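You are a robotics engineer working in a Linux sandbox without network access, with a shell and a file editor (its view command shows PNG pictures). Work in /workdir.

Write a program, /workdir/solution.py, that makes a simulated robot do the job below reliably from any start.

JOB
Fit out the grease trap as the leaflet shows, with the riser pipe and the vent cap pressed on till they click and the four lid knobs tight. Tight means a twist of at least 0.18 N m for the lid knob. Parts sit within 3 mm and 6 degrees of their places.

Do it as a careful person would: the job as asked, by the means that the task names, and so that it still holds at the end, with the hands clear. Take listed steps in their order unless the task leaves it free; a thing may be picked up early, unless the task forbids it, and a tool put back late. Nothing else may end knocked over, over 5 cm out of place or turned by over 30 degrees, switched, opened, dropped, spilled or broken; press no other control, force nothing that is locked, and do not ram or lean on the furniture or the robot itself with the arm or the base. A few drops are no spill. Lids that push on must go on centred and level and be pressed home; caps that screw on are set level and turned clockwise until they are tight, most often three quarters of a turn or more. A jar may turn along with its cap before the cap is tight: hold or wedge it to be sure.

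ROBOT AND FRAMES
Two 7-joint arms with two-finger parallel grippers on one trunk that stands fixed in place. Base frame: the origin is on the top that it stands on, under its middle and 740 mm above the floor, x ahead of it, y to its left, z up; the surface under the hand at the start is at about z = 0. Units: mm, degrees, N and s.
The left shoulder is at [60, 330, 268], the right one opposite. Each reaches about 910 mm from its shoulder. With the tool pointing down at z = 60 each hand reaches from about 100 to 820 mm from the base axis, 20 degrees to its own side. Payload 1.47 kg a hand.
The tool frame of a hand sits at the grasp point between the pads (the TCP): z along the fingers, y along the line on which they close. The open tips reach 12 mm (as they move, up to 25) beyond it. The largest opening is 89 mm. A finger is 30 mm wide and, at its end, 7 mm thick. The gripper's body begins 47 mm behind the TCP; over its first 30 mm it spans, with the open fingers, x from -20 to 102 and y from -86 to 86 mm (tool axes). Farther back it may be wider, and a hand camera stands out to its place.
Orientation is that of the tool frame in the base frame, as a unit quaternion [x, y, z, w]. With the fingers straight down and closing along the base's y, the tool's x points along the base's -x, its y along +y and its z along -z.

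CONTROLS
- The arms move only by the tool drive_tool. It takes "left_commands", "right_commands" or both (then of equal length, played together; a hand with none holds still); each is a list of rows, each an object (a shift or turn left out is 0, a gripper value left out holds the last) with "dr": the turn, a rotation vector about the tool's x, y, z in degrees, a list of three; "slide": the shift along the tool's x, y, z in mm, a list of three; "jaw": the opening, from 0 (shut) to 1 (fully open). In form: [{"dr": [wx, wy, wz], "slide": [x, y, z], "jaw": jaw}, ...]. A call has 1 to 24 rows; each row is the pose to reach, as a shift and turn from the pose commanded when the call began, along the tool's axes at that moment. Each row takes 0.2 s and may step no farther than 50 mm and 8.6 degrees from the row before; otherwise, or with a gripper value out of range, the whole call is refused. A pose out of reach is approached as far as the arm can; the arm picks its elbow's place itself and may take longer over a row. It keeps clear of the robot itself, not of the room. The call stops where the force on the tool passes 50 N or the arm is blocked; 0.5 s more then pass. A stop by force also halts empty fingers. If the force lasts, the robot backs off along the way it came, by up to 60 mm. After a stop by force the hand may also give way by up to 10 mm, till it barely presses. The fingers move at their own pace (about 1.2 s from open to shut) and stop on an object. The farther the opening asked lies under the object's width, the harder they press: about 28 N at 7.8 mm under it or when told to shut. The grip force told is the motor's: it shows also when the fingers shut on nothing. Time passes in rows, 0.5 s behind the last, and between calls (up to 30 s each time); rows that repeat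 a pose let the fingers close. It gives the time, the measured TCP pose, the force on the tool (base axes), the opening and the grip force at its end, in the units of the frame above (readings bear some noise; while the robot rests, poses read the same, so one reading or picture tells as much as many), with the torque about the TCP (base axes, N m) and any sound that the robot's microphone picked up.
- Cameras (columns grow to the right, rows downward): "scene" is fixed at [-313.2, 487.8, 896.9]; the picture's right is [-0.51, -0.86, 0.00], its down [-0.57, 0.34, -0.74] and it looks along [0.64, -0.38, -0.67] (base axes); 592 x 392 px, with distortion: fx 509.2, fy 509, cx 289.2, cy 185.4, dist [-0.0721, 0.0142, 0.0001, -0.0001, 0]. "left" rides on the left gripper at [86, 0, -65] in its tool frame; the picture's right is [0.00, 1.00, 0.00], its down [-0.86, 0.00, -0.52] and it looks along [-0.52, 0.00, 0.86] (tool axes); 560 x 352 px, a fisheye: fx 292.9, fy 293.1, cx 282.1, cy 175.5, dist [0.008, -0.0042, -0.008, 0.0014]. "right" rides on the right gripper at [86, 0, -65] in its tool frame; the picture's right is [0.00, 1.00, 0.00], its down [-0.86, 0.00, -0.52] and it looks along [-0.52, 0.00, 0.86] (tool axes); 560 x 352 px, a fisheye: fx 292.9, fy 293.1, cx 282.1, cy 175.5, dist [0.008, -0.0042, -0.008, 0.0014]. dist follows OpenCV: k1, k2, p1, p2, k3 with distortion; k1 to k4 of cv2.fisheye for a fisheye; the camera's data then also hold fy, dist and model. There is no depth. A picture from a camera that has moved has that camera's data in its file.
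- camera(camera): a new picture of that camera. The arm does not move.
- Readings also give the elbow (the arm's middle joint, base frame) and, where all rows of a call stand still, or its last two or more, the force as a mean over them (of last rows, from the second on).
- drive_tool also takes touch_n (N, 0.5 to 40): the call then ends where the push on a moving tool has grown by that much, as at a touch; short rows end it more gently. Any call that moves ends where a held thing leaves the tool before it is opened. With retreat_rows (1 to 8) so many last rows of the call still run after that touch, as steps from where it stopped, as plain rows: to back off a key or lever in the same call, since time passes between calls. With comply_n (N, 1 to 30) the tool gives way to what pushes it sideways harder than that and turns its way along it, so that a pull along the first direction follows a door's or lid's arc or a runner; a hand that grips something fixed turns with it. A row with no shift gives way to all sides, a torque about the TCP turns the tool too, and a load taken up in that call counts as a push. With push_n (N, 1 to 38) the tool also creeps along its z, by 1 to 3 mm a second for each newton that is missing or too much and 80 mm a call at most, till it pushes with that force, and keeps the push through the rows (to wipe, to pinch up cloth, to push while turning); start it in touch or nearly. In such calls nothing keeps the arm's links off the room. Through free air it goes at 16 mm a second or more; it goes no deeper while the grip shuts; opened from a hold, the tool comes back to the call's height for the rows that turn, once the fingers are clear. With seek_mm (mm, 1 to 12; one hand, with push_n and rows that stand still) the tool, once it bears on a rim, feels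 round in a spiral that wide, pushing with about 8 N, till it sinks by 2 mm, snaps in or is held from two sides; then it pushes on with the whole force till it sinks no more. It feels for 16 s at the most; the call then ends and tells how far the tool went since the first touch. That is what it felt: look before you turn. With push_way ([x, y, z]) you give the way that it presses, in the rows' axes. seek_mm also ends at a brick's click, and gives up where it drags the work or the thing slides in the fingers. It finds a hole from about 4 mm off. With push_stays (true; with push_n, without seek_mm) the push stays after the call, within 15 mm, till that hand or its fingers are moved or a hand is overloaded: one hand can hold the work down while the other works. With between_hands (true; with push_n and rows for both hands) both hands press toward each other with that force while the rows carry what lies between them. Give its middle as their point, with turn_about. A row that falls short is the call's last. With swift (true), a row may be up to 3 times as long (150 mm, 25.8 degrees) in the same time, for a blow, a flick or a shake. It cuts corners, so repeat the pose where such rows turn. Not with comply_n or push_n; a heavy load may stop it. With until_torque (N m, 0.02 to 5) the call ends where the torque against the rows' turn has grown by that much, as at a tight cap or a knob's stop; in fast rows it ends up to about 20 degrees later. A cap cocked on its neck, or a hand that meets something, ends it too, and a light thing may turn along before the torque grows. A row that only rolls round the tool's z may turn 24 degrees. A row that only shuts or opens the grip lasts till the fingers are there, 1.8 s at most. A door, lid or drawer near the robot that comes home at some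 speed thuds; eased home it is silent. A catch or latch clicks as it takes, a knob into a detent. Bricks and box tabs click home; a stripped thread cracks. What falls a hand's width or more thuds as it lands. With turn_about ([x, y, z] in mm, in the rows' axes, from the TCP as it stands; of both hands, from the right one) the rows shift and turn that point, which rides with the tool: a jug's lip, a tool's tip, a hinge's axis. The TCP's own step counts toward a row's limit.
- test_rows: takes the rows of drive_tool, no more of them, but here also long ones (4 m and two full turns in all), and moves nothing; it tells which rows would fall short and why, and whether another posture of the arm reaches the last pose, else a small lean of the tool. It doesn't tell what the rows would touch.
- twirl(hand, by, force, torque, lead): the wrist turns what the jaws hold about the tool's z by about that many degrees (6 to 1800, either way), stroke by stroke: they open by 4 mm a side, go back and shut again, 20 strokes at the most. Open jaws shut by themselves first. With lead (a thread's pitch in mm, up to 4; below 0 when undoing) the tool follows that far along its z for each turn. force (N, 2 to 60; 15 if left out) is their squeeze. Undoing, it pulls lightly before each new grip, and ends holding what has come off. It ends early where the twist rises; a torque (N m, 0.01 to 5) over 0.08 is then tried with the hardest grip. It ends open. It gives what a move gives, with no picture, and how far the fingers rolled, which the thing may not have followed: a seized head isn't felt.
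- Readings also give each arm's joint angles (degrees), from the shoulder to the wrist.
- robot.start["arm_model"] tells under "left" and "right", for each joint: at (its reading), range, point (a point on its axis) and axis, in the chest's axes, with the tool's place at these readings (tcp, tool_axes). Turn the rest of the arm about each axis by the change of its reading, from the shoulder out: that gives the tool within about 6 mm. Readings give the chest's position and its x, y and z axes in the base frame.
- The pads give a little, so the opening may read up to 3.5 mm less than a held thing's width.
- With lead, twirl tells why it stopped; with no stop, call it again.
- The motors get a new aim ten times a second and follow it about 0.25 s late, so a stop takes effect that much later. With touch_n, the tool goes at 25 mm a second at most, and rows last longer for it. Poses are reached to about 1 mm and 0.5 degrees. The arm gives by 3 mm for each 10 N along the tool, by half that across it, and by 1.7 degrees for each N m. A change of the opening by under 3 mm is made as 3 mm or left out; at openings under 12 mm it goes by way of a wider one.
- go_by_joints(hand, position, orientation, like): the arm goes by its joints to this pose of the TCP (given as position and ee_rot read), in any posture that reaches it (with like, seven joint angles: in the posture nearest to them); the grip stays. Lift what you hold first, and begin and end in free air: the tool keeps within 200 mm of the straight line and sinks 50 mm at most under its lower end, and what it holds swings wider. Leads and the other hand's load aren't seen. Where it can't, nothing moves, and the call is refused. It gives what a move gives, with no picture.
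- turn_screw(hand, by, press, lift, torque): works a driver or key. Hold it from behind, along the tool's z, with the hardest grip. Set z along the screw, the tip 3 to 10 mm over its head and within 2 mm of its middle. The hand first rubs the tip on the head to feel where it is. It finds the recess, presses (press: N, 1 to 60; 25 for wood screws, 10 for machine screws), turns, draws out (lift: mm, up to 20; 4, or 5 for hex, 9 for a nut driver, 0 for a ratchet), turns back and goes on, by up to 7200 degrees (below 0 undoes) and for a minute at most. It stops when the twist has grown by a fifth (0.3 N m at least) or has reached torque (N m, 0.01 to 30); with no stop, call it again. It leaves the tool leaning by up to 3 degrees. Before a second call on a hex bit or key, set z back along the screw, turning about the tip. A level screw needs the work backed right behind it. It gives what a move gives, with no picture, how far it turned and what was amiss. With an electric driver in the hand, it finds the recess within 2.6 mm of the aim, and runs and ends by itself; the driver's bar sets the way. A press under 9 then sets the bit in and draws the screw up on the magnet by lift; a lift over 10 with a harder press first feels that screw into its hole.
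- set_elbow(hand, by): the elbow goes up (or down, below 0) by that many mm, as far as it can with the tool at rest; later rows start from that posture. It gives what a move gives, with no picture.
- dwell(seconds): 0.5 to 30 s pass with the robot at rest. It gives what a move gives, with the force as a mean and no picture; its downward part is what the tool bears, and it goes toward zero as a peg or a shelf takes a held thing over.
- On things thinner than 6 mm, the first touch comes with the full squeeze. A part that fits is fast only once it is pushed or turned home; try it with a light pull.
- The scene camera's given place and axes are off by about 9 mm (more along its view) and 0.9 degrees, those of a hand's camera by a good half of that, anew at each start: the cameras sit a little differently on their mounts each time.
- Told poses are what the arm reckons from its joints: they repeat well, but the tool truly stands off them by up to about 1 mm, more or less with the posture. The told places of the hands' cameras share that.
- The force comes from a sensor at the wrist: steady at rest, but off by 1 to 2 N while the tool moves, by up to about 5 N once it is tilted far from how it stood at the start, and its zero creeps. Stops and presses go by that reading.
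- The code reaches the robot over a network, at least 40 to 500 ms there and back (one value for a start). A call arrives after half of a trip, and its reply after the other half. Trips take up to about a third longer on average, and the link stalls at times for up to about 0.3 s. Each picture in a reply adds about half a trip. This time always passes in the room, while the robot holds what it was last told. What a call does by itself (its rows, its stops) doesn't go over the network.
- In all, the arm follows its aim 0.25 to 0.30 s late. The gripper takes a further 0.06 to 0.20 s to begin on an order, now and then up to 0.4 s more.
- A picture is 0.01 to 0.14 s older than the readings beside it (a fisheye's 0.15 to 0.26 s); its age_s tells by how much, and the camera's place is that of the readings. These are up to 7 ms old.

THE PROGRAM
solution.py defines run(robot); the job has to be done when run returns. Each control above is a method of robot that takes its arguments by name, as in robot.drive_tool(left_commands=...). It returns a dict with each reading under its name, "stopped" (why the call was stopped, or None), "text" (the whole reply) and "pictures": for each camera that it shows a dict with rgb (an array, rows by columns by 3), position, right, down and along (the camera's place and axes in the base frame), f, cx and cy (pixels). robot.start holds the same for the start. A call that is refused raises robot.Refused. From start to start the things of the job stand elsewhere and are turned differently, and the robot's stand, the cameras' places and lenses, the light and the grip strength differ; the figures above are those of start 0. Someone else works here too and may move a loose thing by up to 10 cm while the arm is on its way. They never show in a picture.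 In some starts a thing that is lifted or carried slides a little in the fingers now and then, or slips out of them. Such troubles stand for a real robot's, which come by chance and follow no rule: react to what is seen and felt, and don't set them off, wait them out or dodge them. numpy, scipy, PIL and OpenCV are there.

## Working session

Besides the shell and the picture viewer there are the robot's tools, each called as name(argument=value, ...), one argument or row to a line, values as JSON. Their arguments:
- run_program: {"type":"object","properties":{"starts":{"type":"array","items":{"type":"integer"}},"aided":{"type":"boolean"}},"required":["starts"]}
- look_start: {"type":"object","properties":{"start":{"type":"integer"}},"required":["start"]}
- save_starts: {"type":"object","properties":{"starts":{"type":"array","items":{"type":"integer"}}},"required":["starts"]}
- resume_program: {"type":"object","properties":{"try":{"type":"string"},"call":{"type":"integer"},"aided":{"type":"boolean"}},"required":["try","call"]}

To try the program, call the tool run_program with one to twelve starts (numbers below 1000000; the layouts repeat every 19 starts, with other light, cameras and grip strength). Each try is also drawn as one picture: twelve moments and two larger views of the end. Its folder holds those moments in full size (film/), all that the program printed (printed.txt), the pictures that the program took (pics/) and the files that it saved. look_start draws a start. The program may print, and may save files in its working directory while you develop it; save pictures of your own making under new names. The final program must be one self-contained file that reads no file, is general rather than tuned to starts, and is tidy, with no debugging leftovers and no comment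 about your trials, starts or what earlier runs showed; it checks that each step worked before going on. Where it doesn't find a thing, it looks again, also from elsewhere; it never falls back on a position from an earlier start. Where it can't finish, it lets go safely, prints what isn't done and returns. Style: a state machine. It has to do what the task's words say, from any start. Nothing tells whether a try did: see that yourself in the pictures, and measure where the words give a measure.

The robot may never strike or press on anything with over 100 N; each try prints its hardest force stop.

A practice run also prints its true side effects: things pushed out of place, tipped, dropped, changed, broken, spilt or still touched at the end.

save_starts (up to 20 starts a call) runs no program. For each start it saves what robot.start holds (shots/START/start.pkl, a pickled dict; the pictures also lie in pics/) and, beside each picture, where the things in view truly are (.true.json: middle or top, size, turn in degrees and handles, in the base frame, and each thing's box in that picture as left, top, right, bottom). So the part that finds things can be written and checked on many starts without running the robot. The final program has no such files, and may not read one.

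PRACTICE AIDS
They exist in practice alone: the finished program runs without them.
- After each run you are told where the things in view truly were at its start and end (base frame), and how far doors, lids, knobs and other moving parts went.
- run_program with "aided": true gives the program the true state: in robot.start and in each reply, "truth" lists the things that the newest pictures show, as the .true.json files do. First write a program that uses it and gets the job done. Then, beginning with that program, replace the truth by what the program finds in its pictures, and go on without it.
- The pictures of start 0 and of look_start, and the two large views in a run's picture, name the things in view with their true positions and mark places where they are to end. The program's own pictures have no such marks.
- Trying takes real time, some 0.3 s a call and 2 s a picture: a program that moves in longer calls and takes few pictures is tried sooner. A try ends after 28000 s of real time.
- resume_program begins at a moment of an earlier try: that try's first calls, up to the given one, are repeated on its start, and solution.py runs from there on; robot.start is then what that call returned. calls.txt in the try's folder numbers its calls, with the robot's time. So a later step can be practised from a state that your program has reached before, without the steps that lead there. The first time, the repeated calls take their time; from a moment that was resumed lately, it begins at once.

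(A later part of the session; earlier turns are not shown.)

run_program(
  starts=[172,173,174,175,176,177,178,179,180,181,182,183],
  aided=true,
)

```text
start 172: the program ran to its end; ended at 1219 s after 571 calls; force stops 0; side effects: none; picture: runs/048_start172/film.png
truly, at the start (base frame, mm): grease trap tank middle [335.0, 240.0, 67.0], turned -90.0 degrees; inlet baffle middle [396.0, 645.0, 59.0], turned -78.0 degrees; outlet baffle middle [407.0, 596.0, 57.0], turned -78.0 degrees; strainer basket middle [430.0, 509.0, 59.0], turned -78.0 degrees; trap lid middle [286.0, -107.0, 38.0], turned -24.0 degrees; riser pipe middle [256.0, 762.0, 19.0], turned 91.0 degrees; lid knob middle [35.0, 551.0, 10.0], turned 61.0 degrees; lid knob middle [153.0, 724.0, 10.0], turned 64.0 degrees; lid knob middle [274.0, 499.0, 18.0], turned -71.0 degrees; lid knob middle [287.0, 701.0, 10.0], turned -167.0 degrees; vent cap middle [280.0, 571.0, 18.0], turned -93.0 degrees; leaflet middle [613.0, 207.0, 133.0], turned -91.0 degrees; trap lid board middle [344.0, -72.0, 9.0], turned -85.0 degrees
truly, at the end (base frame, mm): grease trap tank middle [335.0, 240.0, 67.0], turned -90.0 degrees; inlet baffle middle [335.0, 284.0, 62.0], turned -90.0 degrees; outlet baffle middle [335.0, 190.0, 60.0], turned -90.0 degrees; strainer basket middle [332.0, 311.0, 139.0], turned -90.0 degrees; trap lid middle [286.0, -107.0, 38.0], turned -24.0 degrees; riser pipe middle [256.0, 762.0, 19.0], turned 91.0 degrees; lid knob middle [35.0, 551.0, 10.0], turned 61.0 degrees; lid knob middle [153.0, 724.0, 10.0], turned 64.0 degrees; lid knob middle [274.0, 499.0, 18.0], turned -71.0 degrees; lid knob middle [287.0, 701.0, 10.0], turned -167.0 degrees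; vent cap middle [280.0, 571.0, 18.0], turned -93.0 degrees
truly, parts that move: cream trial tile slides from 0 (shut) to 4 (open) mm: 0 at the start, 0 to 0 on the way, 0 at the end; green trial tile slides from 0 (shut) to 4 (open) mm: 0 at the start, 0 to 0 on the way, 0 at the end; tile snapper lever turns from 0 (shut) to 55 (open) degrees: -0 at the start, -0 to -0 on the way, -0 at the end; snapper wheel stem slides from 0 (shut) to 4 (open) mm: -0 at the start, -0 to -0 on the way, -0 at the end; snapper scoring wheel turns from 0 (shut) to 360 (open) degrees: 0 at the start, 0 to 0 on the way, 0 at the end; snapper scoring carriage slides from 0 (shut) to 270 (open) mm: 0 at the start, 0 to 0 on the way, 0 at the end
 purpose
Setback in RECOVER: the inlet baffle slipped out of the fingers
Setback in INSERT: the inlet baffle did not go in
Setback in INSERT: the inlet baffle did not go in
Setback in INSERT: the inlet baffle did not go in
DONE inlet baffle [([335.0, 284.0, 62.0], -90.0, 0)] setbacks 5 plans 7
DONE outlet baffle [([335.0, 190.0, 60.0], -90.0, 0)] setbacks 0 plans 1
DROPPED basket share 0.79 [286. 262. 292.]
Setback in INSERT: dropped on purpose
Setback in RECOVER: the basket slipped out of the fingers
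Setback in PICK: the left hand was stopped on its way down: stopped in row 8 (left hand): the force on the tool changed by as much as was asked; the commanded pose now lies on the row's line, as far along as the tool got
Setback in PICK: the left hand was stopped on its way down: stopped in row 5 (left hand): the force on the tool changed by as much as was asked; the commanded pose now lies on the row's line, as far along as the tool got
Setback in PICK: the right hand was stopped on its way down: stopped in row 8 (right hand): the force on the tool changed by as much as was asked; the commanded pose now lies on the row's line, as far along as the tool got
Setback in PICK: the left hand was stopped on its way down: stopped in row 7 (left hand): the force on the tool changed by as much as was asked; the commanded pose now lies on the row's line, as far along as the tool got
Setback in PICK: the right hand was stopped on its way down: stopped in row 6 (right hand): the force on the tool changed by as much as was asked; the commanded pose now lies on the row's line, as far along as the tool got
Setback in PLAN: no hand can take the basket as it lies
Setback in PICK: the left hand was stopped on its way down: stopped in row 6 (left hand): the force on the tool changed by as much as was asked; the commanded pose now lies on the row's line, as far along as the tool got
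Setback in PICK: the left hand was stopped on its way down: stopped in row 3 (left hand): the force on the tool changed by as much as was asked; the commanded pose now lies on the row's line, as far along as the tool got
Setback in PICK: the left hand was stopped on its way down: stopped in row 7 (left hand): the force on the tool changed by as much as was asked; the commanded pose now lies on the row's line, as far along as the tool got
GAVE UP basket [([332.0, 311.0, 139.0], -90.0, 45)]
DONE basket [([332.0, 311.0, 139.0], -90.0, 45)] setbacks 11 plans 10
Not done: lid, knob, knob, knob, knob, cap

start 173: the program ran to its end; ended at 772 s after 320 calls; force stops 0; side effects: none; picture: runs/048_start173/film.png
truly, at the start (base frame, mm): grease trap tank middle [285.0, -210.0, 67.0], turned -90.0 degrees; inlet baffle middle [347.0, 195.0, 59.0], turned -78.0 degrees; outlet baffle middle [357.0, 146.0, 57.0], turned -78.0 degrees; strainer basket middle [380.0, 59.0, 59.0], turned -78.0 degrees; trap lid middle [262.0, -589.0, 38.0], turned -3.0 degrees; riser pipe middle [137.0, -68.0, 19.0], turned -81.0 degrees; lid knob middle [298.0, 23.0, 18.0], turned -172.0 degrees; lid knob middle [174.0, 112.0, 18.0], turned 48.0 degrees; lid knob middle [166.0, 270.0, 10.0], turned 96.0 degrees; lid knob middle [45.0, 228.0, 10.0], turned -79.0 degrees; vent cap middle [271.0, 81.0, 18.0], turned 56.0 degrees; leaflet middle [557.0, -232.0, 133.0], turned -89.0 degrees; trap parts board middle [305.0, 100.0, 17.0], turned -78.0 degrees; trap lid board middle [276.0, -558.0, 9.0], turned -89.0 degrees
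truly, at the end (base frame, mm): grease trap tank middle [285.0, -210.0, 67.0], turned -90.0 degrees; inlet baffle middle [285.0, -165.0, 62.0], turned -90.0 degrees; outlet baffle middle [409.0, -177.0, 4.0], turned -179.0 degrees; strainer basket middle [284.0, -124.0, 62.0], turned -90.0 degrees; trap lid middle [262.0, -589.0, 38.0], turned -3.0 degrees; riser pipe middle [137.0, -68.0, 19.0], turned -81.0 degrees; lid knob middle [291.0, 3.0, 18.0], turned -164.0 degrees; lid knob middle [174.0, 112.0, 18.0], turned 48.0 degrees; lid knob middle [166.0, 270.0, 10.0], turned 96.0 degrees; lid knob middle [45.0, 228.0, 10.0], turned -79.0 degrees; vent cap middle [271.0, 81.0, 18.0], turned 56.0 degrees; orange work t-shirt middle [262.0, -818.0, 44.0], its own corners (two of the hem, then the upper outer ends) [[270.0, -912.0, 3.0], [244.0, -808.0, 2.0], [391.0, -899.0, 12.0], [202.0, -887.0, 1.0]], the middle of its top edge [294.0, -708.0, 5.0], 12% lying open
truly, parts that move: tile snapper lever turns from 0 (shut) to 55 (open) degrees: -0 at the start, -0 to -0 on the way, -0 at the end
DONE inlet baffle [([285.0, -165.0, 62.0], -89.0, 0)] setbacks 0 plans 1
DROPPED outlet baffle share 0.17 [395. -52. 306.]
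Setback in INSERT: dropped on purpose
Setback in RECOVER: the outlet baffle slipped out of the fingers
Setback in PLAN: no hand can take the outlet baffle as it lies
Setback in PLAN: no hand can take the outlet baffle as it lies
Setback in PLAN: no hand can take the outlet baffle as it lies
Setback in PLAN: no hand can take the outlet baffle as it lies
Setback in PLAN: no hand can take the outlet baffle as it lies
Setback in PLAN: no hand can take the outlet baffle as it lies
Setback in PLAN: no hand can take the outlet baffle as it lies
Setback in PLAN: no hand can take the outlet baffle as it lies
Setback in PLAN: no hand can take the outlet baffle as it lies
GAVE UP outlet baffle [([409.0, -177.0, 4.0], -179.0, 87)]
DONE outlet baffle [([409.0, -177.0, 4.0], -179.0, 87)] setbacks 11 plans 12
DROPPED basket share 0.02 [338. -51. 287.]
Setback in INSERT: dropped on purpose
Setback in RECOVER: the basket slipped out of the fingers
DONE basket [([284.0, -124.0, 62.0], -90.0, 0)] setbacks 2 plans 2
Not done: lid, knob, knob, knob, knob, cap

start 174: the program ran to its end; ended at 1010 s after 419 calls; force stops 1, the hardest at 58 N; side effects: none; picture: runs/048_start174/film.png
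truly, at the start (base frame, mm): grease trap tank middle [335.0, -160.0, 67.0], turned -90.0 degrees; inlet baffle middle [396.0, 245.0, 59.0], turned -78.0 degrees; outlet baffle middle [407.0, 196.0, 57.0], turned -78.0 degrees; strainer basket middle [212.0, 300.0, 55.0], turned 61.0 degrees; trap lid middle [308.0, -507.0, 38.0], turned 87.0 degrees; riser pipe middle [478.0, 150.0, 27.0], turned -122.0 degrees; lid knob middle [322.0, 375.0, 10.0], turned 112.0 degrees; lid knob middle [233.0, 181.0, 18.0], turned 117.0 degrees; lid knob middle [457.0, 76.0, 18.0], turned 52.0 degrees; lid knob middle [338.0, 22.0, 18.0], turned -6.0 degrees; vent cap middle [304.0, 102.0, 18.0], turned -31.0 degrees; trap parts board middle [355.0, 150.0, 17.0], turned -78.0 degrees; leaflet middle [607.0, -167.0, 133.0], turned -91.0 degrees; trap lid board middle [324.0, -494.0, 9.0], turned -87.0 degrees
truly, at the end (base frame, mm): grease trap tank middle [338.0, -161.0, 67.0], turned -88.0 degrees; inlet baffle middle [337.0, -116.0, 62.0], turned -88.0 degrees; strainer basket middle [341.0, -100.0, 147.0], turned 92.0 degrees; trap lid middle [308.0, -507.0, 38.0], turned 87.0 degrees; riser pipe middle [478.0, 150.0, 27.0], turned -122.0 degrees; lid knob middle [322.0, 375.0, 10.0], turned 112.0 degrees; lid knob middle [233.0, 181.0, 18.0], turned 117.0 degrees; lid knob middle [457.0, 76.0, 18.0], turned 52.0 degrees; lid knob middle [338.0, 22.0, 18.0], turned -6.0 degrees; vent cap middle [304.0, 102.0, 18.0], turned -31.0 degrees
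truly, parts that move: snapper scoring carriage slides from 0 (shut) to 270 (open) mm: 0 at the start, 0 to 0 on the way, 0 at the end; tile snapper lever turns from 0 (shut) to 55 (open) degrees: -0 at the start, -0 to -0 on the way, -0 at the end
DONE inlet baffle [([335.0, -114.0, 62.0], -90.0, 0)] setbacks 0 plans 1
DROPPED outlet baffle share 0.45 [ 402. -130.  304.]
Setback in INSERT: dropped on purpose
Setback in RECOVER: the outlet baffle slipped out of the fingers
Setback in PLAN: no hand can take the outlet baffle as it lies
Setback in PLAN: no hand can take the outlet baffle as it lies
Setback in PLAN: no hand can take the outlet baffle as it lies
Setback in PLAN: no hand can take the outlet baffle as it lies
Setback in PLAN: no hand can take the outlet baffle as it lies
Setback in PLAN: no hand can take the outlet baffle as it lies
Setback in PLAN: no hand can take the outlet baffle as it lies
Setback in PLAN: no hand can take the outlet baffle as it lies
Setback in PLAN: no hand can take the outlet baffle as it lies
GAVE UP outlet baffle [([474.0, -119.0, 4.0], 109.0, 87)]
DONE outlet baffle [([474.0, -119.0, 4.0], 109.0, 87)] setbacks 11 plans 14
DROPPED basket share 0.90 [ 313. -169.  296.]
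Setback in INSERT: dropped on purpose
Setback in RECOVER: the basket slipped out of the fingers
Setback in PICK: the right hand was stopped on its way down: stopped in row 7 (right hand): the force on the tool changed by as much as was asked; the commanded pose now lies on the row's line, as far along as the tool got
Setback in PICK: the left hand was stopped on its way down: stopped in row 7 (left hand): the force on the tool changed by as much as was asked; the commanded pose now lies on the row's line, as far along as the tool got
Setback in PICK: the left hand was stopped on its way down: stopped in row 7 (left hand): the force on the tool changed by as much as was asked; the commanded pose now lies on the row's line, as far along as the tool got
Setback in PICK: the right hand was stopped on its way down: stopped in row 7 (right hand): the force on the tool changed by as much as was asked; the commanded pose now lies on the row's line, as far along as the tool got
Setback in LOCATE: the right hand ran into something: stopped (right hand): the force on the tool passed its limit at 58 N (the readings are from after the stop); the commanded pose is now the measured one
Setback in LOCATE: the right hand was stopped on its way: stopped (right hand): the held thing left the tool; the commanded pose is now the measured one
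GAVE UP basket [([339.0, -99.0, 148.0], 81.0, 93)]
DONE basket [([339.0, -99.0, 148.0], 81.0, 93)] setbacks 11 plans 5
Not done: lid, knob, knob, knob, knob, cap

start 175: the program ran to its end; ended at 893 s after 355 calls; force stops 0; side effects: none; picture: runs/048_start175/film.png
truly, at the start (base frame, mm): grease trap tank middle [285.0, -210.0, 67.0], turned -90.0 degrees; inlet baffle middle [347.0, 195.0, 59.0], turned -78.0 degrees; outlet baffle middle [357.0, 146.0, 57.0], turned -78.0 degrees; strainer basket middle [380.0, 59.0, 59.0], turned -78.0 degrees; trap lid middle [275.0, -533.0, 38.0], turned -132.0 degrees; riser pipe middle [418.0, -74.0, 19.0], turned -4.0 degrees; lid knob middle [210.0, -37.0, 18.0], turned -16.0 degrees; lid knob middle [75.0, 228.0, 10.0], turned 94.0 degrees; lid knob middle [233.0, 279.0, 10.0], turned -134.0 degrees; lid knob middle [36.0, -116.0, 10.0], turned -44.0 degrees; vent cap middle [242.0, 93.0, 18.0], turned -84.0 degrees; leaflet middle [560.0, -213.0, 133.0], turned -90.0 degrees; trap parts board middle [305.0, 100.0, 17.0], turned -78.0 degrees; trap lid board middle [304.0, -512.0, 9.0], turned -82.0 degrees
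truly, at the end (base frame, mm): grease trap tank middle [285.0, -210.0, 67.0], turned -90.0 degrees; inlet baffle middle [285.0, -165.0, 62.0], turned -90.0 degrees; outlet baffle middle [285.0, -260.0, 60.0], turned 90.0 degrees; strainer basket middle [286.0, -124.0, 62.0], turned -90.0 degrees; trap lid middle [275.0, -533.0, 38.0], turned -132.0 degrees; riser pipe middle [428.0, -108.0, 19.0], turned 7.0 degrees; lid knob middle [210.0, -37.0, 18.0], turned -16.0 degrees; lid knob middle [75.0, 228.0, 10.0], turned 94.0 degrees; lid knob middle [233.0, 279.0, 10.0], turned -134.0 degrees; lid knob middle [36.0, -116.0, 10.0], turned -44.0 degrees; vent cap middle [242.0, 93.0, 18.0], turned -84.0 degrees; orange work t-shirt middle [262.0, -818.0, 44.0], its own corners (two of the hem, then the upper outer ends) [[270.0, -912.0, 3.0], [244.0, -808.0, 2.0], [391.0, -899.0, 12.0], [202.0, -887.0, 1.0]], the middle of its top edge [294.0, -708.0, 5.0], 12% lying open
truly, parts that move: tile snapper lever turns from 0 (shut) to 55 (open) degrees: -0 at the start, -0 to -0 on the way, -0 at the end; snapper scoring carriage slides from 0 (shut) to 270 (open) mm: -0 at the start, -0 to -0 on the way, -0 at the end; green trial tile slides from 0 (shut) to 4 (open) mm: 0 at the start, 0 to 0 on the way, 0 at the end
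DONE inlet baffle [([285.0, -165.0, 62.0], -90.0, 0)] setbacks 0 plans 1
DROPPED outlet baffle share 0.36 [ 373. -142.  317.]
Setback in INSERT: dropped on purpose
Setback in RECOVER: the outlet baffle slipped out of the fingers
Setback in INSERT: there is no clear way for the left hand
Setback in PICK: the outlet baffle lies otherwise than planned for
DONE outlet baffle [([285.0, -260.0, 60.0], 90.0, 0)] setbacks 4 plans 6
DROPPED basket share 0.90 [ 231. -207.  294.]
Setback in INSERT: dropped on purpose
Setback in RECOVER: the basket slipped out of the fingers
Setback in PICK: the right hand was stopped on its way down: stopped in row 7 (right hand): the force on the tool changed by as much as was asked; the commanded pose now lies on the row's line, as far along as the tool got
DONE basket [([286.0, -124.0, 62.0], -90.0, 0)] setbacks 3 plans 3
Not done: lid, knob, knob, knob, knob, cap

start 176: the program ran to its end; ended at 1509 s after 770 calls; force stops 0; side effects: trap baffle blue on the floor; picture: runs/048_start176/film.png
truly, at the start (base frame, mm): grease trap tank middle [285.0, -210.0, 67.0], turned -90.0 degrees; inlet baffle middle [347.0, 195.0, 59.0], turned -78.0 degrees; outlet baffle middle [357.0, 146.0, 57.0], turned -78.0 degrees; strainer basket middle [380.0, 59.0, 59.0], turned -78.0 degrees; trap lid middle [219.0, -584.0, 37.0], turned 1.0 degrees; riser pipe middle [114.0, 180.0, 23.0], turned 55.0 degrees; lid knob middle [179.0, 59.0, 18.0], turned 82.0 degrees; lid knob middle [214.0, 205.0, 18.0], turned 18.0 degrees; lid knob middle [18.0, -96.0, 10.0], turned 42.0 degrees; lid knob middle [182.0, 300.0, 10.0], turned 166.0 degrees; vent cap middle [247.0, 97.0, 18.0], turned -78.0 degrees; leaflet middle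 [553.0, -210.0, 133.0], turned -90.0 degrees; trap parts board middle [305.0, 100.0, 17.0], turned -78.0 degrees; trap lid board middle [286.0, -541.0, 9.0], turned -82.0 degrees
truly, at the end (base frame, mm): grease trap tank middle [285.0, -210.0, 67.0], turned -90.0 degrees; inlet baffle middle [285.0, -165.0, 62.0], turned -90.0 degrees; strainer basket middle [285.0, -124.0, 62.0], turned -90.0 degrees; trap lid middle [219.0, -584.0, 37.0], turned 1.0 degrees; riser pipe middle [114.0, 180.0, 23.0], turned 55.0 degrees; lid knob middle [174.0, 55.0, 18.0], turned 78.0 degrees; lid knob middle [214.0, 205.0, 18.0], turned 18.0 degrees; lid knob middle [18.0, -96.0, 10.0], turned 42.0 degrees; lid knob middle [182.0, 300.0, 10.0], turned 166.0 degrees; vent cap middle [173.0, 92.0, 18.0], turned 52.0 degrees; orange work t-shirt middle [262.0, -818.0, 44.0], its own corners (two of the hem, then the upper outer ends) [[270.0, -912.0, 3.0], [244.0, -808.0, 2.0], [391.0, -899.0, 12.0], [202.0, -887.0, 1.0]], the middle of its top edge [294.0, -708.0, 5.0], 12% lying open
truly, parts that move: tile snapper lever turns from 0 (shut) to 55 (open) degrees: -0 at the start, -0 to -0 on the way, -0 at the end; snapper wheel stem slides from 0 (shut) to 4 (open) mm: -0 at the start, -0 to -0 on the way, -0 at the end; snapper scoring wheel turns from 0 (shut) to 360 (open) degrees: -0 at the start, -0 to -0 on the way, -0 at the end; snapper scoring carriage slides from 0 (shut) to 270 (open) mm: 0 at the start, 0 to 0 on the way, 0 at the end; green trial tile slides from 0 (shut) to 4 (open) mm: 0 at the start, 0 to 0 on the way, 0 at the end; cream trial tile slides from 0 (shut) to 4 (open) mm: 0 at the start, 0 to 0 on the way, 0 at the end
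DONE inlet baffle [([285.0, -165.0, 62.0], -90.0, 0)] setbacks 0 plans 1
DROPPED outlet baffle share 0.06 [400.  -8. 294.]
Setback in INSERT: dropped on purpose
Setback in RECOVER: the outlet baffle slipped out of the fingers
Setback in LOCATE: the outlet baffle is nowhere to be seen
Setback in LOCATE: the outlet baffle is nowhere to be seen
Setback in LOCATE: the outlet baffle is nowhere to be seen
GAVE UP outlet baffle [([921.0, 309.0, -736.0], -167.0, 87)]
DONE outlet baffle [([921.0, 309.0, -736.0], -167.0, 87)] setbacks 11 plans 1
DROPPED basket share 0.49 [ 286. -146.  291.]
Setback in INSERT: dropped on purpose
Setback in RECOVER: the basket slipped out of the fingers
Setback in PICK: the hand met something above the basket
Setback in PICK: the basket slipped out of the fingers
DONE basket [([285.0, -124.0, 62.0], -90.0, 0)] setbacks 4 plans 5
Not done: lid, knob, knob, knob, knob, cap

start 177: the program ran to its end; ended at 500 s after 220 calls; force stops 0; side effects: none; picture: runs/048_start177/film.png
truly, at the start (base frame, mm): grease trap tank middle [335.0, 340.0, 67.0], turned -90.0 degrees; inlet baffle middle [397.0, 745.0, 59.0], turned -78.0 degrees; outlet baffle middle [407.0, 696.0, 57.0], turned -78.0 degrees; strainer basket middle [449.0, 632.0, 59.0], turned 105.0 degrees; trap lid middle [249.0, 19.0, 37.0], turned -27.0 degrees; riser pipe middle [167.0, 481.0, 19.0], turned 121.0 degrees; lid knob middle [266.0, 833.0, 10.0], turned -148.0 degrees; lid knob middle [351.0, 522.0, 18.0], turned 177.0 degrees; lid knob middle [63.0, 670.0, 10.0], turned 64.0 degrees; lid knob middle [218.0, 703.0, 18.0], turned -85.0 degrees; vent cap middle [330.0, 636.0, 18.0], turned 26.0 degrees; trap lid board middle [320.0, 45.0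, 9.0], turned -85.0 degrees; orange work t-shirt middle [312.0, -268.0, 44.0], its own corners (two of the hem, then the upper outer ends) [[320.0, -362.0, 3.0], [294.0, -258.0, 2.0], [441.0, -349.0, 12.0], [253.0, -337.0, 1.0]], the middle of its top edge [344.0, -158.0, 5.0], 12% lying open; leaflet middle [620.0, 331.0, 133.0], turned -91.0 degrees
truly, at the end (base frame, mm): grease trap tank middle [335.0, 340.0, 67.0], turned -90.0 degrees; inlet baffle middle [335.0, 385.0, 62.0], turned 90.0 degrees; outlet baffle middle [335.0, 290.0, 60.0], turned 90.0 degrees; strainer basket middle [337.0, 426.0, 62.0], turned -90.0 degrees; trap lid middle [249.0, 19.0, 37.0], turned -27.0 degrees; riser pipe middle [167.0, 481.0, 19.0], turned 121.0 degrees; lid knob middle [266.0, 833.0, 10.0], turned -148.0 degrees; lid knob middle [351.0, 522.0, 18.0], turned 177.0 degrees; lid knob middle [63.0, 670.0, 10.0], turned 64.0 degrees; lid knob middle [218.0, 703.0, 18.0], turned -85.0 degrees; vent cap middle [330.0, 636.0, 18.0], turned 26.0 degrees
truly, parts that move: cream trial tile slides from 0 (shut) to 4 (open) mm: 0 at the start, 0 to 0 on the way, 0 at the end; green trial tile slides from 0 (shut) to 4 (open) mm: 0 at the start, 0 to 0 on the way, 0 at the end
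DROPPED inlet baffle share 1.03 [336. 385. 284.]
Setback in INSERT: dropped on purpose
Setback in RECOVER: the inlet baffle slipped out of the fingers
DONE inlet baffle [([335.0, 385.0, 62.0], 90.0, 0)] setbacks 2 plans 2
DONE outlet baffle [([335.0, 290.0, 60.0], 90.0, 0)] setbacks 0 plans 1
DROPPED basket share 1.09 [336. 426. 287.]
Setback in INSERT: dropped on purpose
Setback in RECOVER: the basket slipped out of the fingers
DONE basket [([337.0, 426.0, 62.0], -90.0, 0)] setbacks 2 plans 2
Not done: lid, knob, knob, knob, knob, cap

start 178: the program ran to its end; ended at 949 s after 457 calls; force stops 0; side effects: none; picture: runs/048_start178/film.png
truly, at the start (base frame, mm): grease trap tank middle [335.0, -210.0, 67.0], turned -90.0 degrees; inlet baffle middle [397.0, 195.0, 59.0], turned -78.0 degrees; outlet baffle middle [407.0, 146.0, 57.0], turned -78.0 degrees; strainer basket middle [439.0, 44.0, 59.0], turned 24.0 degrees; trap lid middle [276.0, -511.0, 38.0], turned 8.0 degrees; riser pipe middle [523.0, 45.0, 26.0], turned 63.0 degrees; lid knob middle [30.0, 117.0, 10.0], turned -137.0 degrees; lid knob middle [172.0, -35.0, 10.0], turned -74.0 degrees; lid knob middle [363.0, 259.0, 10.0], turned -87.0 degrees; lid knob middle [117.0, 250.0, 10.0], turned 162.0 degrees; vent cap middle [297.0, 97.0, 18.0], turned -78.0 degrees; trap parts board middle [355.0, 100.0, 17.0], turned -78.0 degrees; leaflet middle [610.0, -214.0, 133.0], turned -91.0 degrees; trap lid board middle [332.0, -511.0, 9.0], turned -88.0 degrees
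truly, at the end (base frame, mm): grease trap tank middle [335.0, -210.0, 67.0], turned -90.0 degrees; inlet baffle middle [335.0, -165.0, 62.0], turned -90.0 degrees; outlet baffle middle [336.0, -220.0, 15.0], turned 90.0 degrees; strainer basket middle [334.0, -123.0, 62.0], turned 90.0 degrees; trap lid middle [276.0, -511.0, 38.0], turned 8.0 degrees; riser pipe middle [587.0, 91.0, 19.0], turned -151.0 degrees; lid knob middle [30.0, 117.0, 10.0], turned -137.0 degrees; lid knob middle [172.0, -35.0, 10.0], turned -74.0 degrees; lid knob middle [363.0, 259.0, 10.0], turned -87.0 degrees; lid knob middle [117.0, 250.0, 10.0], turned 162.0 degrees; vent cap middle [297.0, 97.0, 18.0], turned -78.0 degrees
truly, parts that move: tile snapper lever turns from 0 (shut) to 55 (open) degrees: -0 at the start, -0 to -0 on the way, -0 at the end
DONE inlet baffle [([335.0, -165.0, 62.0], -90.0, 0)] setbacks 0 plans 1
DROPPED outlet baffle share 0.54 [ 393. -211.  312.]
Setback in INSERT: dropped on purpose
Setback in RECOVER: the outlet baffle slipped out of the fingers
Setback in INSERT: the outlet baffle did not go in
Setback in INSERT: the outlet baffle did not go in
Setback in INSERT: the outlet baffle did not go in
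Setback in VERIFY: the outlet baffle is not seen to sit right
Setback in VERIFY: the outlet baffle is not seen to sit right
Setback in PLAN: no hand can take the outlet baffle as it lies
Setback in PLAN: no hand can take the outlet baffle as it lies
Setback in PLAN: no hand can take the outlet baffle as it lies
Setback in PLAN: no hand can take the outlet baffle as it lies
GAVE UP outlet baffle [([336.0, -220.0, 15.0], 90.0, 87)]
DONE outlet baffle [([336.0, -220.0, 15.0], 90.0, 87)] setbacks 11 plans 10
DROPPED basket share 0.19 [370. -93. 298.]
Setback in INSERT: dropped on purpose
Setback in RECOVER: the basket slipped out of the fingers
DONE basket [([334.0, -123.0, 62.0], 90.0, 0)] setbacks 2 plans 3
Not done: lid, knob, knob, knob, knob, cap

start 179: the program ran to its end; ended at 592 s after 255 calls; force stops 0; side effects: none; picture: runs/048_start179/film.png
truly, at the start (base frame, mm): grease trap tank middle [335.0, -160.0, 67.0], turned -90.0 degrees; inlet baffle middle [397.0, 245.0, 59.0], turned -78.0 degrees; outlet baffle middle [407.0, 196.0, 57.0], turned -78.0 degrees; strainer basket middle [460.0, 112.0, 59.0], turned -175.0 degrees; trap lid middle [328.0, -492.0, 38.0], turned 4.0 degrees; riser pipe middle [327.0, 38.0, 27.0], turned -46.0 degrees; lid knob middle [434.0, 366.0, 10.0], turned 58.0 degrees; lid knob middle [16.0, 128.0, 10.0], turned -112.0 degrees; lid knob middle [259.0, 218.0, 18.0], turned 103.0 degrees; lid knob middle [339.0, 317.0, 10.0], turned -110.0 degrees; vent cap middle [332.0, 116.0, 18.0], turned 7.0 degrees; leaflet middle [612.0, -161.0, 133.0], turned -88.0 degrees; trap parts board middle [355.0, 150.0, 17.0], turned -78.0 degrees
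truly, at the end (base frame, mm): grease trap tank middle [335.0, -160.0, 67.0], turned -90.0 degrees; inlet baffle middle [335.0, -115.0, 62.0], turned -90.0 degrees; outlet baffle middle [335.0, -211.0, 60.0], turned -90.0 degrees; strainer basket middle [335.0, -74.0, 62.0], turned -90.0 degrees; trap lid middle [328.0, -492.0, 38.0], turned 4.0 degrees; riser pipe middle [327.0, 38.0, 27.0], turned -46.0 degrees; lid knob middle [434.0, 366.0, 10.0], turned 58.0 degrees; lid knob middle [16.0, 128.0, 10.0], turned -112.0 degrees; lid knob middle [259.0, 218.0, 18.0], turned 103.0 degrees; lid knob middle [339.0, 317.0, 10.0], turned -110.0 degrees; vent cap middle [332.0, 116.0, 18.0], turned 7.0 degrees
truly, parts that move: tile snapper lever turns from 0 (shut) to 55 (open) degrees: -0 at the start, -0 to -0 on the way, -0 at the end
DONE inlet baffle [([335.0, -115.0, 62.0], -90.0, 0)] setbacks 0 plans 1
DROPPED outlet baffle share 0.97 [ 334. -210.  292.]
Setback in INSERT: dropped on purpose
Setback in RECOVER: the outlet baffle slipped out of the fingers
DONE outlet baffle [([335.0, -211.0, 60.0], -90.0, 0)] setbacks 2 plans 2
DROPPED basket share 0.29 [373. -56. 288.]
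Setback in INSERT: dropped on purpose
Setback in RECOVER: the basket slipped out of the fingers
DONE basket [([335.0, -74.0, 62.0], -90.0, 0)] setbacks 2 plans 3
Not done: lid, knob, knob, knob, knob, cap

start 180: the program ran to its end; ended at 641 s after 324 calls; force stops 0; side effects: none; picture: runs/048_start180/film.png
truly, at the start (base frame, mm): grease trap tank middle [335.0, -160.0, 67.0], turned -90.0 degrees; inlet baffle middle [397.0, 245.0, 59.0], turned -78.0 degrees; outlet baffle middle [407.0, 196.0, 57.0], turned -78.0 degrees; strainer basket middle [430.0, 109.0, 59.0], turned -78.0 degrees; trap lid middle [305.0, -492.0, 38.0], turned 14.0 degrees; riser pipe middle [278.0, 347.0, 19.0], turned 121.0 degrees; lid knob middle [347.0, 66.0, 18.0], turned 55.0 degrees; lid knob middle [154.0, 237.0, 10.0], turned 99.0 degrees; lid knob middle [562.0, 232.0, 10.0], turned -53.0 degrees; lid knob middle [178.0, 30.0, 10.0], turned -1.0 degrees; vent cap middle [297.0, 147.0, 18.0], turned -78.0 degrees; trap parts board middle [355.0, 150.0, 17.0], turned -78.0 degrees; leaflet middle [606.0, -183.0, 133.0], turned -90.0 degrees
truly, at the end (base frame, mm): grease trap tank middle [335.0, -160.0, 67.0], turned -90.0 degrees; inlet baffle middle [335.0, -115.0, 62.0], turned -90.0 degrees; outlet baffle middle [334.0, -211.0, 60.0], turned 90.0 degrees; strainer basket middle [334.0, -73.0, 62.0], turned 90.0 degrees; trap lid middle [305.0, -492.0, 38.0], turned 14.0 degrees; lid knob middle [353.0, 49.0, 21.0], turned 68.0 degrees; lid knob middle [562.0, 232.0, 10.0], turned -53.0 degrees; lid knob middle [178.0, 30.0, 10.0], turned -1.0 degrees
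truly, parts that move: snapper wheel stem slides from 0 (shut) to 4 (open) mm: -0 at the start, -0 to -0 on the way, -0 at the end; snapper scoring wheel turns from 0 (shut) to 360 (open) degrees: 0 at the start, 0 to 0 on the way, 0 at the end; snapper scoring carriage slides from 0 (shut) to 270 (open) mm: 0 at the start, 0 to 0 on the way, 0 at the end; tile snapper lever turns from 0 (shut) to 55 (open) degrees: -0 at the start, -0 to -0 on the way, -0 at the end; green trial tile slides from 0 (shut) to 4 (open) mm: 0 at the start, 0 to 0 on the way, 0 at the end; cream trial tile slides from 0 (shut) to 4 (open) mm: 0 at the start, 0 to 0 on the way, 0 at the end
DONE inlet baffle [([335.0, -115.0, 62.0], -90.0, 0)] setbacks 0 plans 1
DROPPED outlet baffle share 0.93 [ 278. -285.  285.]
Setback in INSERT: dropped on purpose
Setback in RECOVER: the outlet baffle slipped out of the fingers
Setback in INSERT: the outlet baffle did not go in
Setback in INSERT: the outlet baffle did not go in
DONE outlet baffle [([334.0, -211.0, 60.0], 90.0, 0)] setbacks 4 plans 3
DROPPED basket share 0.55 [ 325. -102.  304.]
Setback in INSERT: dropped on purpose
Setback in RECOVER: the basket slipped out of the fingers
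Setback in SET_DOWN: there is no clear way for the right hand
DONE basket [([334.0, -73.0, 62.0], 90.0, 0)] setbacks 3 plans 3
Not done: lid, knob, knob, knob, knob, cap

start 181: the program ran to its end; ended at 960 s after 438 calls; force stops 0; side effects: none; picture: runs/048_start181/film.png
truly, at the start (base frame, mm): grease trap tank middle [335.0, -60.0, 67.0], turned -90.0 degrees; inlet baffle middle [397.0, 345.0, 59.0], turned -78.0 degrees; outlet baffle middle [407.0, 296.0, 57.0], turned -78.0 degrees; strainer basket middle [431.0, 209.0, 59.0], turned -78.0 degrees; trap lid middle [399.0, -404.0, 38.0], turned -1.0 degrees; riser pipe middle [278.0, 149.0, 27.0], turned 1.0 degrees; lid knob middle [160.0, 355.0, 13.0], turned -134.0 degrees; lid knob middle [368.0, 459.0, 10.0], turned -179.0 degrees; lid knob middle [161.0, 102.0, 10.0], turned -102.0 degrees; lid knob middle [470.0, 153.0, 18.0], turned -64.0 degrees; vent cap middle [335.0, 230.0, 18.0], turned -88.0 degrees; trap parts board middle [356.0, 250.0, 17.0], turned -78.0 degrees; leaflet middle [603.0, -60.0, 133.0], turned -90.0 degrees; trap lid board middle [345.0, -360.0, 9.0], turned -84.0 degrees
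truly, at the end (base frame, mm): grease trap tank middle [335.0, -60.0, 67.0], turned -90.0 degrees; inlet baffle middle [335.0, -15.0, 62.0], turned 90.0 degrees; outlet baffle middle [336.0, -110.0, 60.0], turned 90.0 degrees; strainer basket middle [334.0, 26.0, 62.0], turned -90.0 degrees; trap lid middle [399.0, -404.0, 38.0], turned -1.0 degrees; riser pipe middle [238.0, 232.0, 27.0], turned -150.0 degrees; lid knob middle [160.0, 355.0, 13.0], turned -134.0 degrees; lid knob middle [368.0, 459.0, 10.0], turned -179.0 degrees; lid knob middle [119.0, 142.0, 10.0], turned -155.0 degrees; lid knob middle [498.0, 143.0, 14.0], turned -151.0 degrees; vent cap middle [425.0, 306.0, 18.0], turned -58.0 degrees
truly, parts that move: tile snapper lever turns from 0 (shut) to 55 (open) degrees: -0 at the start, -0 to -0 on the way, -0 at the end; green trial tile slides from 0 (shut) to 4 (open) mm: 0 at the start, 0 to 0 on the way, 0 at the end; cream trial tile slides from 0 (shut) to 4 (open) mm: 0 at the start, 0 to 0 on the way, 0 at the end; snapper wheel stem slides from 0 (shut) to 4 (open) mm: -0 at the start, -0 to -0 on the way, -0 at the end
DONE inlet baffle [([335.0, -15.0, 62.0], 90.0, 0)] setbacks 0 plans 1
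DROPPED outlet baffle share 0.09 [447. 121. 287.]
Setback in INSERT: dropped on purpose
Setback in RECOVER: the outlet baffle slipped out of the fingers
Setback in PICK: the hand met something above the outlet baffle
Setback in PICK: the hand met something above the outlet baffle
DONE outlet baffle [([336.0, -110.0, 60.0], 90.0, 0)] setbacks 4 plans 6
DROPPED basket share 0.36 [358.  27. 287.]
Setback in INSERT: dropped on purpose
Setback in RECOVER: the basket slipped out of the fingers
DONE basket [([334.0, 26.0, 62.0], -90.0, 0)] setbacks 2 plans 6
Not done: lid, knob, knob, knob, knob, cap

start 182: the program ran to its end; ended at 548 s after 250 calls; force stops 0; side effects: none; picture: runs/048_start182/film.png
truly, at the start (base frame, mm): grease trap tank middle [335.0, -210.0, 67.0], turned -90.0 degrees; inlet baffle middle [397.0, 195.0, 59.0], turned -78.0 degrees; outlet baffle middle [407.0, 146.0, 57.0], turned -78.0 degrees; strainer basket middle [430.0, 59.0, 59.0], turned -78.0 degrees; trap lid middle [297.0, -555.0, 38.0], turned -172.0 degrees; riser pipe middle [96.0, -65.0, 19.0], turned 99.0 degrees; lid knob middle [463.0, -67.0, 10.0], turned -26.0 degrees; lid knob middle [497.0, 279.0, 10.0], turned -15.0 degrees; lid knob middle [187.0, 253.0, 10.0], turned -10.0 degrees; lid knob middle [105.0, 174.0, 10.0], turned -178.0 degrees; vent cap middle [305.0, 60.0, 18.0], turned -90.0 degrees; trap parts board middle [355.0, 100.0, 17.0], turned -78.0 degrees; leaflet middle [603.0, -210.0, 133.0], turned -90.0 degrees; trap lid board middle [310.0, -520.0, 9.0], turned -80.0 degrees
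truly, at the end (base frame, mm): grease trap tank middle [335.0, -210.0, 67.0], turned -90.0 degrees; inlet baffle middle [335.0, -165.0, 62.0], turned -90.0 degrees; outlet baffle middle [457.0, -74.0, 42.0], turned 68.0 degrees; strainer basket middle [334.0, -124.0, 62.0], turned -89.0 degrees; trap lid middle [297.0, -555.0, 38.0], turned -172.0 degrees; riser pipe middle [96.0, -65.0, 19.0], turned 99.0 degrees; lid knob middle [497.0, 279.0, 10.0], turned -15.0 degrees; lid knob middle [187.0, 253.0, 10.0], turned -10.0 degrees; lid knob middle [105.0, 174.0, 10.0], turned -178.0 degrees; vent cap middle [305.0, 60.0, 18.0], turned -89.0 degrees
truly, parts that move: tile snapper lever turns from 0 (shut) to 55 (open) degrees: -0 at the start, -0 to -0 on the way, -0 at the end
DONE inlet baffle [([335.0, -165.0, 62.0], -90.0, 0)] setbacks 0 plans 1
DROPPED outlet baffle share 0.09 [452.  -9. 294.]
Setback in INSERT: dropped on purpose
Setback in RECOVER: the outlet baffle slipped out of the fingers
Setback in PLAN: no hand can take the outlet baffle as it lies
Setback in PLAN: no hand can take the outlet baffle as it lies
Setback in PLAN: no hand can take the outlet baffle as it lies
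Setback in PLAN: no hand can take the outlet baffle as it lies
Setback in PLAN: no hand can take the outlet baffle as it lies
Setback in PLAN: no hand can take the outlet baffle as it lies
Setback in PLAN: no hand can take the outlet baffle as it lies
Setback in PLAN: no hand can take the outlet baffle as it lies
Setback in PLAN: no hand can take the outlet baffle as it lies
GAVE UP outlet baffle [([457.0, -74.0, 42.0], 68.0, 128)]
DONE outlet baffle [([457.0, -74.0, 42.0], 68.0, 128)] setbacks 11 plans 10
DROPPED basket share 0.68 [ 318. -178.  292.]
Setback in INSERT: dropped on purpose
Setback in RECOVER: the basket slipped out of the fingers
DONE basket [([334.0, -124.0, 62.0], -89.0, 0)] setbacks 2 plans 2
Not done: lid, knob, knob, knob, knob, cap

start 183: the program ran to its end; ended at 541 s after 238 calls; force stops 0; side effects: none; picture: runs/048_start183/film.png
truly, at the start (base frame, mm): grease trap tank middle [310.0, -92.0, 67.0], turned 179.0 degrees; inlet baffle middle [397.0, 345.0, 59.0], turned -78.0 degrees; outlet baffle middle [407.0, 296.0, 57.0], turned -78.0 degrees; strainer basket middle [431.0, 209.0, 59.0], turned -78.0 degrees; trap lid middle [332.0, -424.0, 38.0], turned -174.0 degrees; riser pipe middle [271.0, 298.0, 27.0], turned -49.0 degrees; lid knob middle [206.0, 309.0, 18.0], turned -70.0 degrees; lid knob middle [433.0, 76.0, 10.0], turned 161.0 degrees; lid knob middle [348.0, 72.0, 10.0], turned 2.0 degrees; lid knob middle [373.0, 445.0, 10.0], turned -100.0 degrees; vent cap middle [297.0, 247.0, 18.0], turned -78.0 degrees; trap parts board middle [356.0, 250.0, 17.0], turned -78.0 degrees; leaflet middle [603.0, -60.0, 133.0], turned -90.0 degrees
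truly, at the end (base frame, mm): grease trap tank middle [310.0, -92.0, 67.0], turned 179.0 degrees; inlet baffle middle [354.0, -92.0, 62.0], turned -1.0 degrees; outlet baffle middle [260.0, -92.0, 60.0], turned -1.0 degrees; strainer basket middle [397.0, -94.0, 62.0], turned 179.0 degrees; trap lid middle [332.0, -424.0, 38.0], turned -174.0 degrees; riser pipe middle [271.0, 298.0, 27.0], turned -49.0 degrees; lid knob middle [206.0, 309.0, 18.0], turned -70.0 degrees; lid knob middle [433.0, 76.0, 10.0], turned 161.0 degrees; lid knob middle [348.0, 72.0, 10.0], turned 2.0 degrees; lid knob middle [373.0, 445.0, 10.0], turned -100.0 degrees; vent cap middle [297.0, 247.0, 18.0], turned -78.0 degrees
truly, parts that move: tile snapper lever turns from 0 (shut) to 55 (open) degrees: -0 at the start, -0 to -0 on the way, -0 at the end
DONE inlet baffle [([355.0, -92.0, 62.0], -1.0, 0)] setbacks 0 plans 1
DROPPED outlet baffle share 0.74 [ 255. -112.  284.]
Setback in INSERT: dropped on purpose
Setback in RECOVER: the outlet baffle slipped out of the fingers
DONE outlet baffle [([260.0, -92.0, 60.0], -1.0, 0)] setbacks 2 plans 2
DROPPED basket share 0.79 [ 375. -156.  292.]
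Setback in INSERT: dropped on purpose
Setback in RECOVER: the basket slipped out of the fingers
DONE basket [([397.0, -94.0, 62.0], 179.0, 0)] setbacks 2 plans 2
Not done: lid, knob, knob, knob, knob, cap
```

```bash
cd /workdir; ls; wc -c src/*; cat cfg.txt; cat build.sh; cat final.py
```

```text
T38.pkl
base0.py
build.sh
cal0.py
cal1.py
cal2.py
cal3.py
cal_0.pkl
cal_1.pkl
cal_10.pkl
cal_13.pkl
cal_17.pkl
cal_3.pkl
cal_4.pkl
cal_5.pkl
cal_6.pkl
cal_7.pkl
cases.pkl
cfg.txt
cfg112.txt
col.py
dbg.py
det1.py
det2.py
det3.py
devlog.py
devrun.py
dim1.py
dim2.py
dim3.py
dv.py
dv2.py
dv3.py
e1.py
e2.py
e3.py
e4.py
e5.py
e6.py
e7.py
ed.py
final.py
final_v1.py
final_v2.py
h1.py
h2.py
h3.py
head.txt
inh.py
lib.py
ln.sh
m0.png
m12.png
m18.png
m6.png
meas.py
mklib.sh
mont.py
om.py
pics
pics.py
pics2.py
q1.py
refs.py
rl.py
rs.py
rs.sh
runs
s1.txt
s2.txt
shots
sim0.py
sim1.py
sim2.py
sim3.py
sim4.py
sim5.py
sim6.py
sim7.py
simall.sh
solution.py
src
src_bak_0100
src_bak_0210
src_bak_1105
src_bak_1630
src_bak_1750
src_bak_1930
src_v1
start0
t30.py
t31.py
t32.py
t33.py
t34.py
t35.py
t36.py
t37.py
t38.py
t40.py
t41.npy
t41.py
t42.py
t43.py
t44.py
t45.py
t46.py
t47.py
t48.py
t50.py
t51.py
t52.py
t53.py
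t54.py
t55.py
t56.py
t57.py
t58.py
t59.py
t60.py
t61.npy
t61.py
t62.py
t63.py
t64.py
t70.py
t71.py
t72.py
t73.py
t74.py
t75.py
t76.py
t77.py
t80.py
t81.py
t82.py
t83.py
t84.py
t85.py
t_data.py
t_man1.py
t_man2.py
t_meas.py
t_probe.py
t_probe2.py
t_settle.py
t_survey.py
tl.py
tmp1.py
tr.sh
trace.txt
v.png
v2.png
x_hand.py
  2450 src/a_geom.py
  6830 src/b_shapes.py
  5506 src/c_arm.py
 11726 src/d_view.py
  4099 src/e_fit.py
 10998 src/f_parts.py
 15282 src/g_find.py
  8337 src/h_scene.py
  5456 src/i_hand.py
 22241 src/j_plan.py
  2504 src/k_move.py
 16560 src/l_eyes.py
 17884 src/m_job.py
129873 total
dict(hook='h3.py',until='lid',onebaffle=1,speed=40,seed=8,skip=['riser'],drops={'inlet baffle':(0,1.1),'outlet baffle':(0,1.1),'basket':(0,1.1)})
#!/bin/bash
# build.sh extra... : core sources followed by the given files
cd /workdir; cat src/[a-y]_*.py "$@" > solution.py; python3 -c "import ast;ast.parse(open('solution.py').read())"
# builds the final solution.py: sources without trace calls, with the header and the entry point
import glob,re,ast
s=open('head.txt').read()+''.join(open(f).read() for f in sorted(glob.glob('src/[a-y]_*.py')))
s=''.join(l for l in s.splitlines(True) if not re.match(r'\s*trace\(',l))
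s+='\n\ndef run(robot):\n    Job(robot).run()\n'
ast.parse(s); assert 'trace' not in s and 'open(' not in s
open('solution.py','w').write(s); print(len(s.splitlines()),'lines, longest',max(map(len,s.splitlines())))
```

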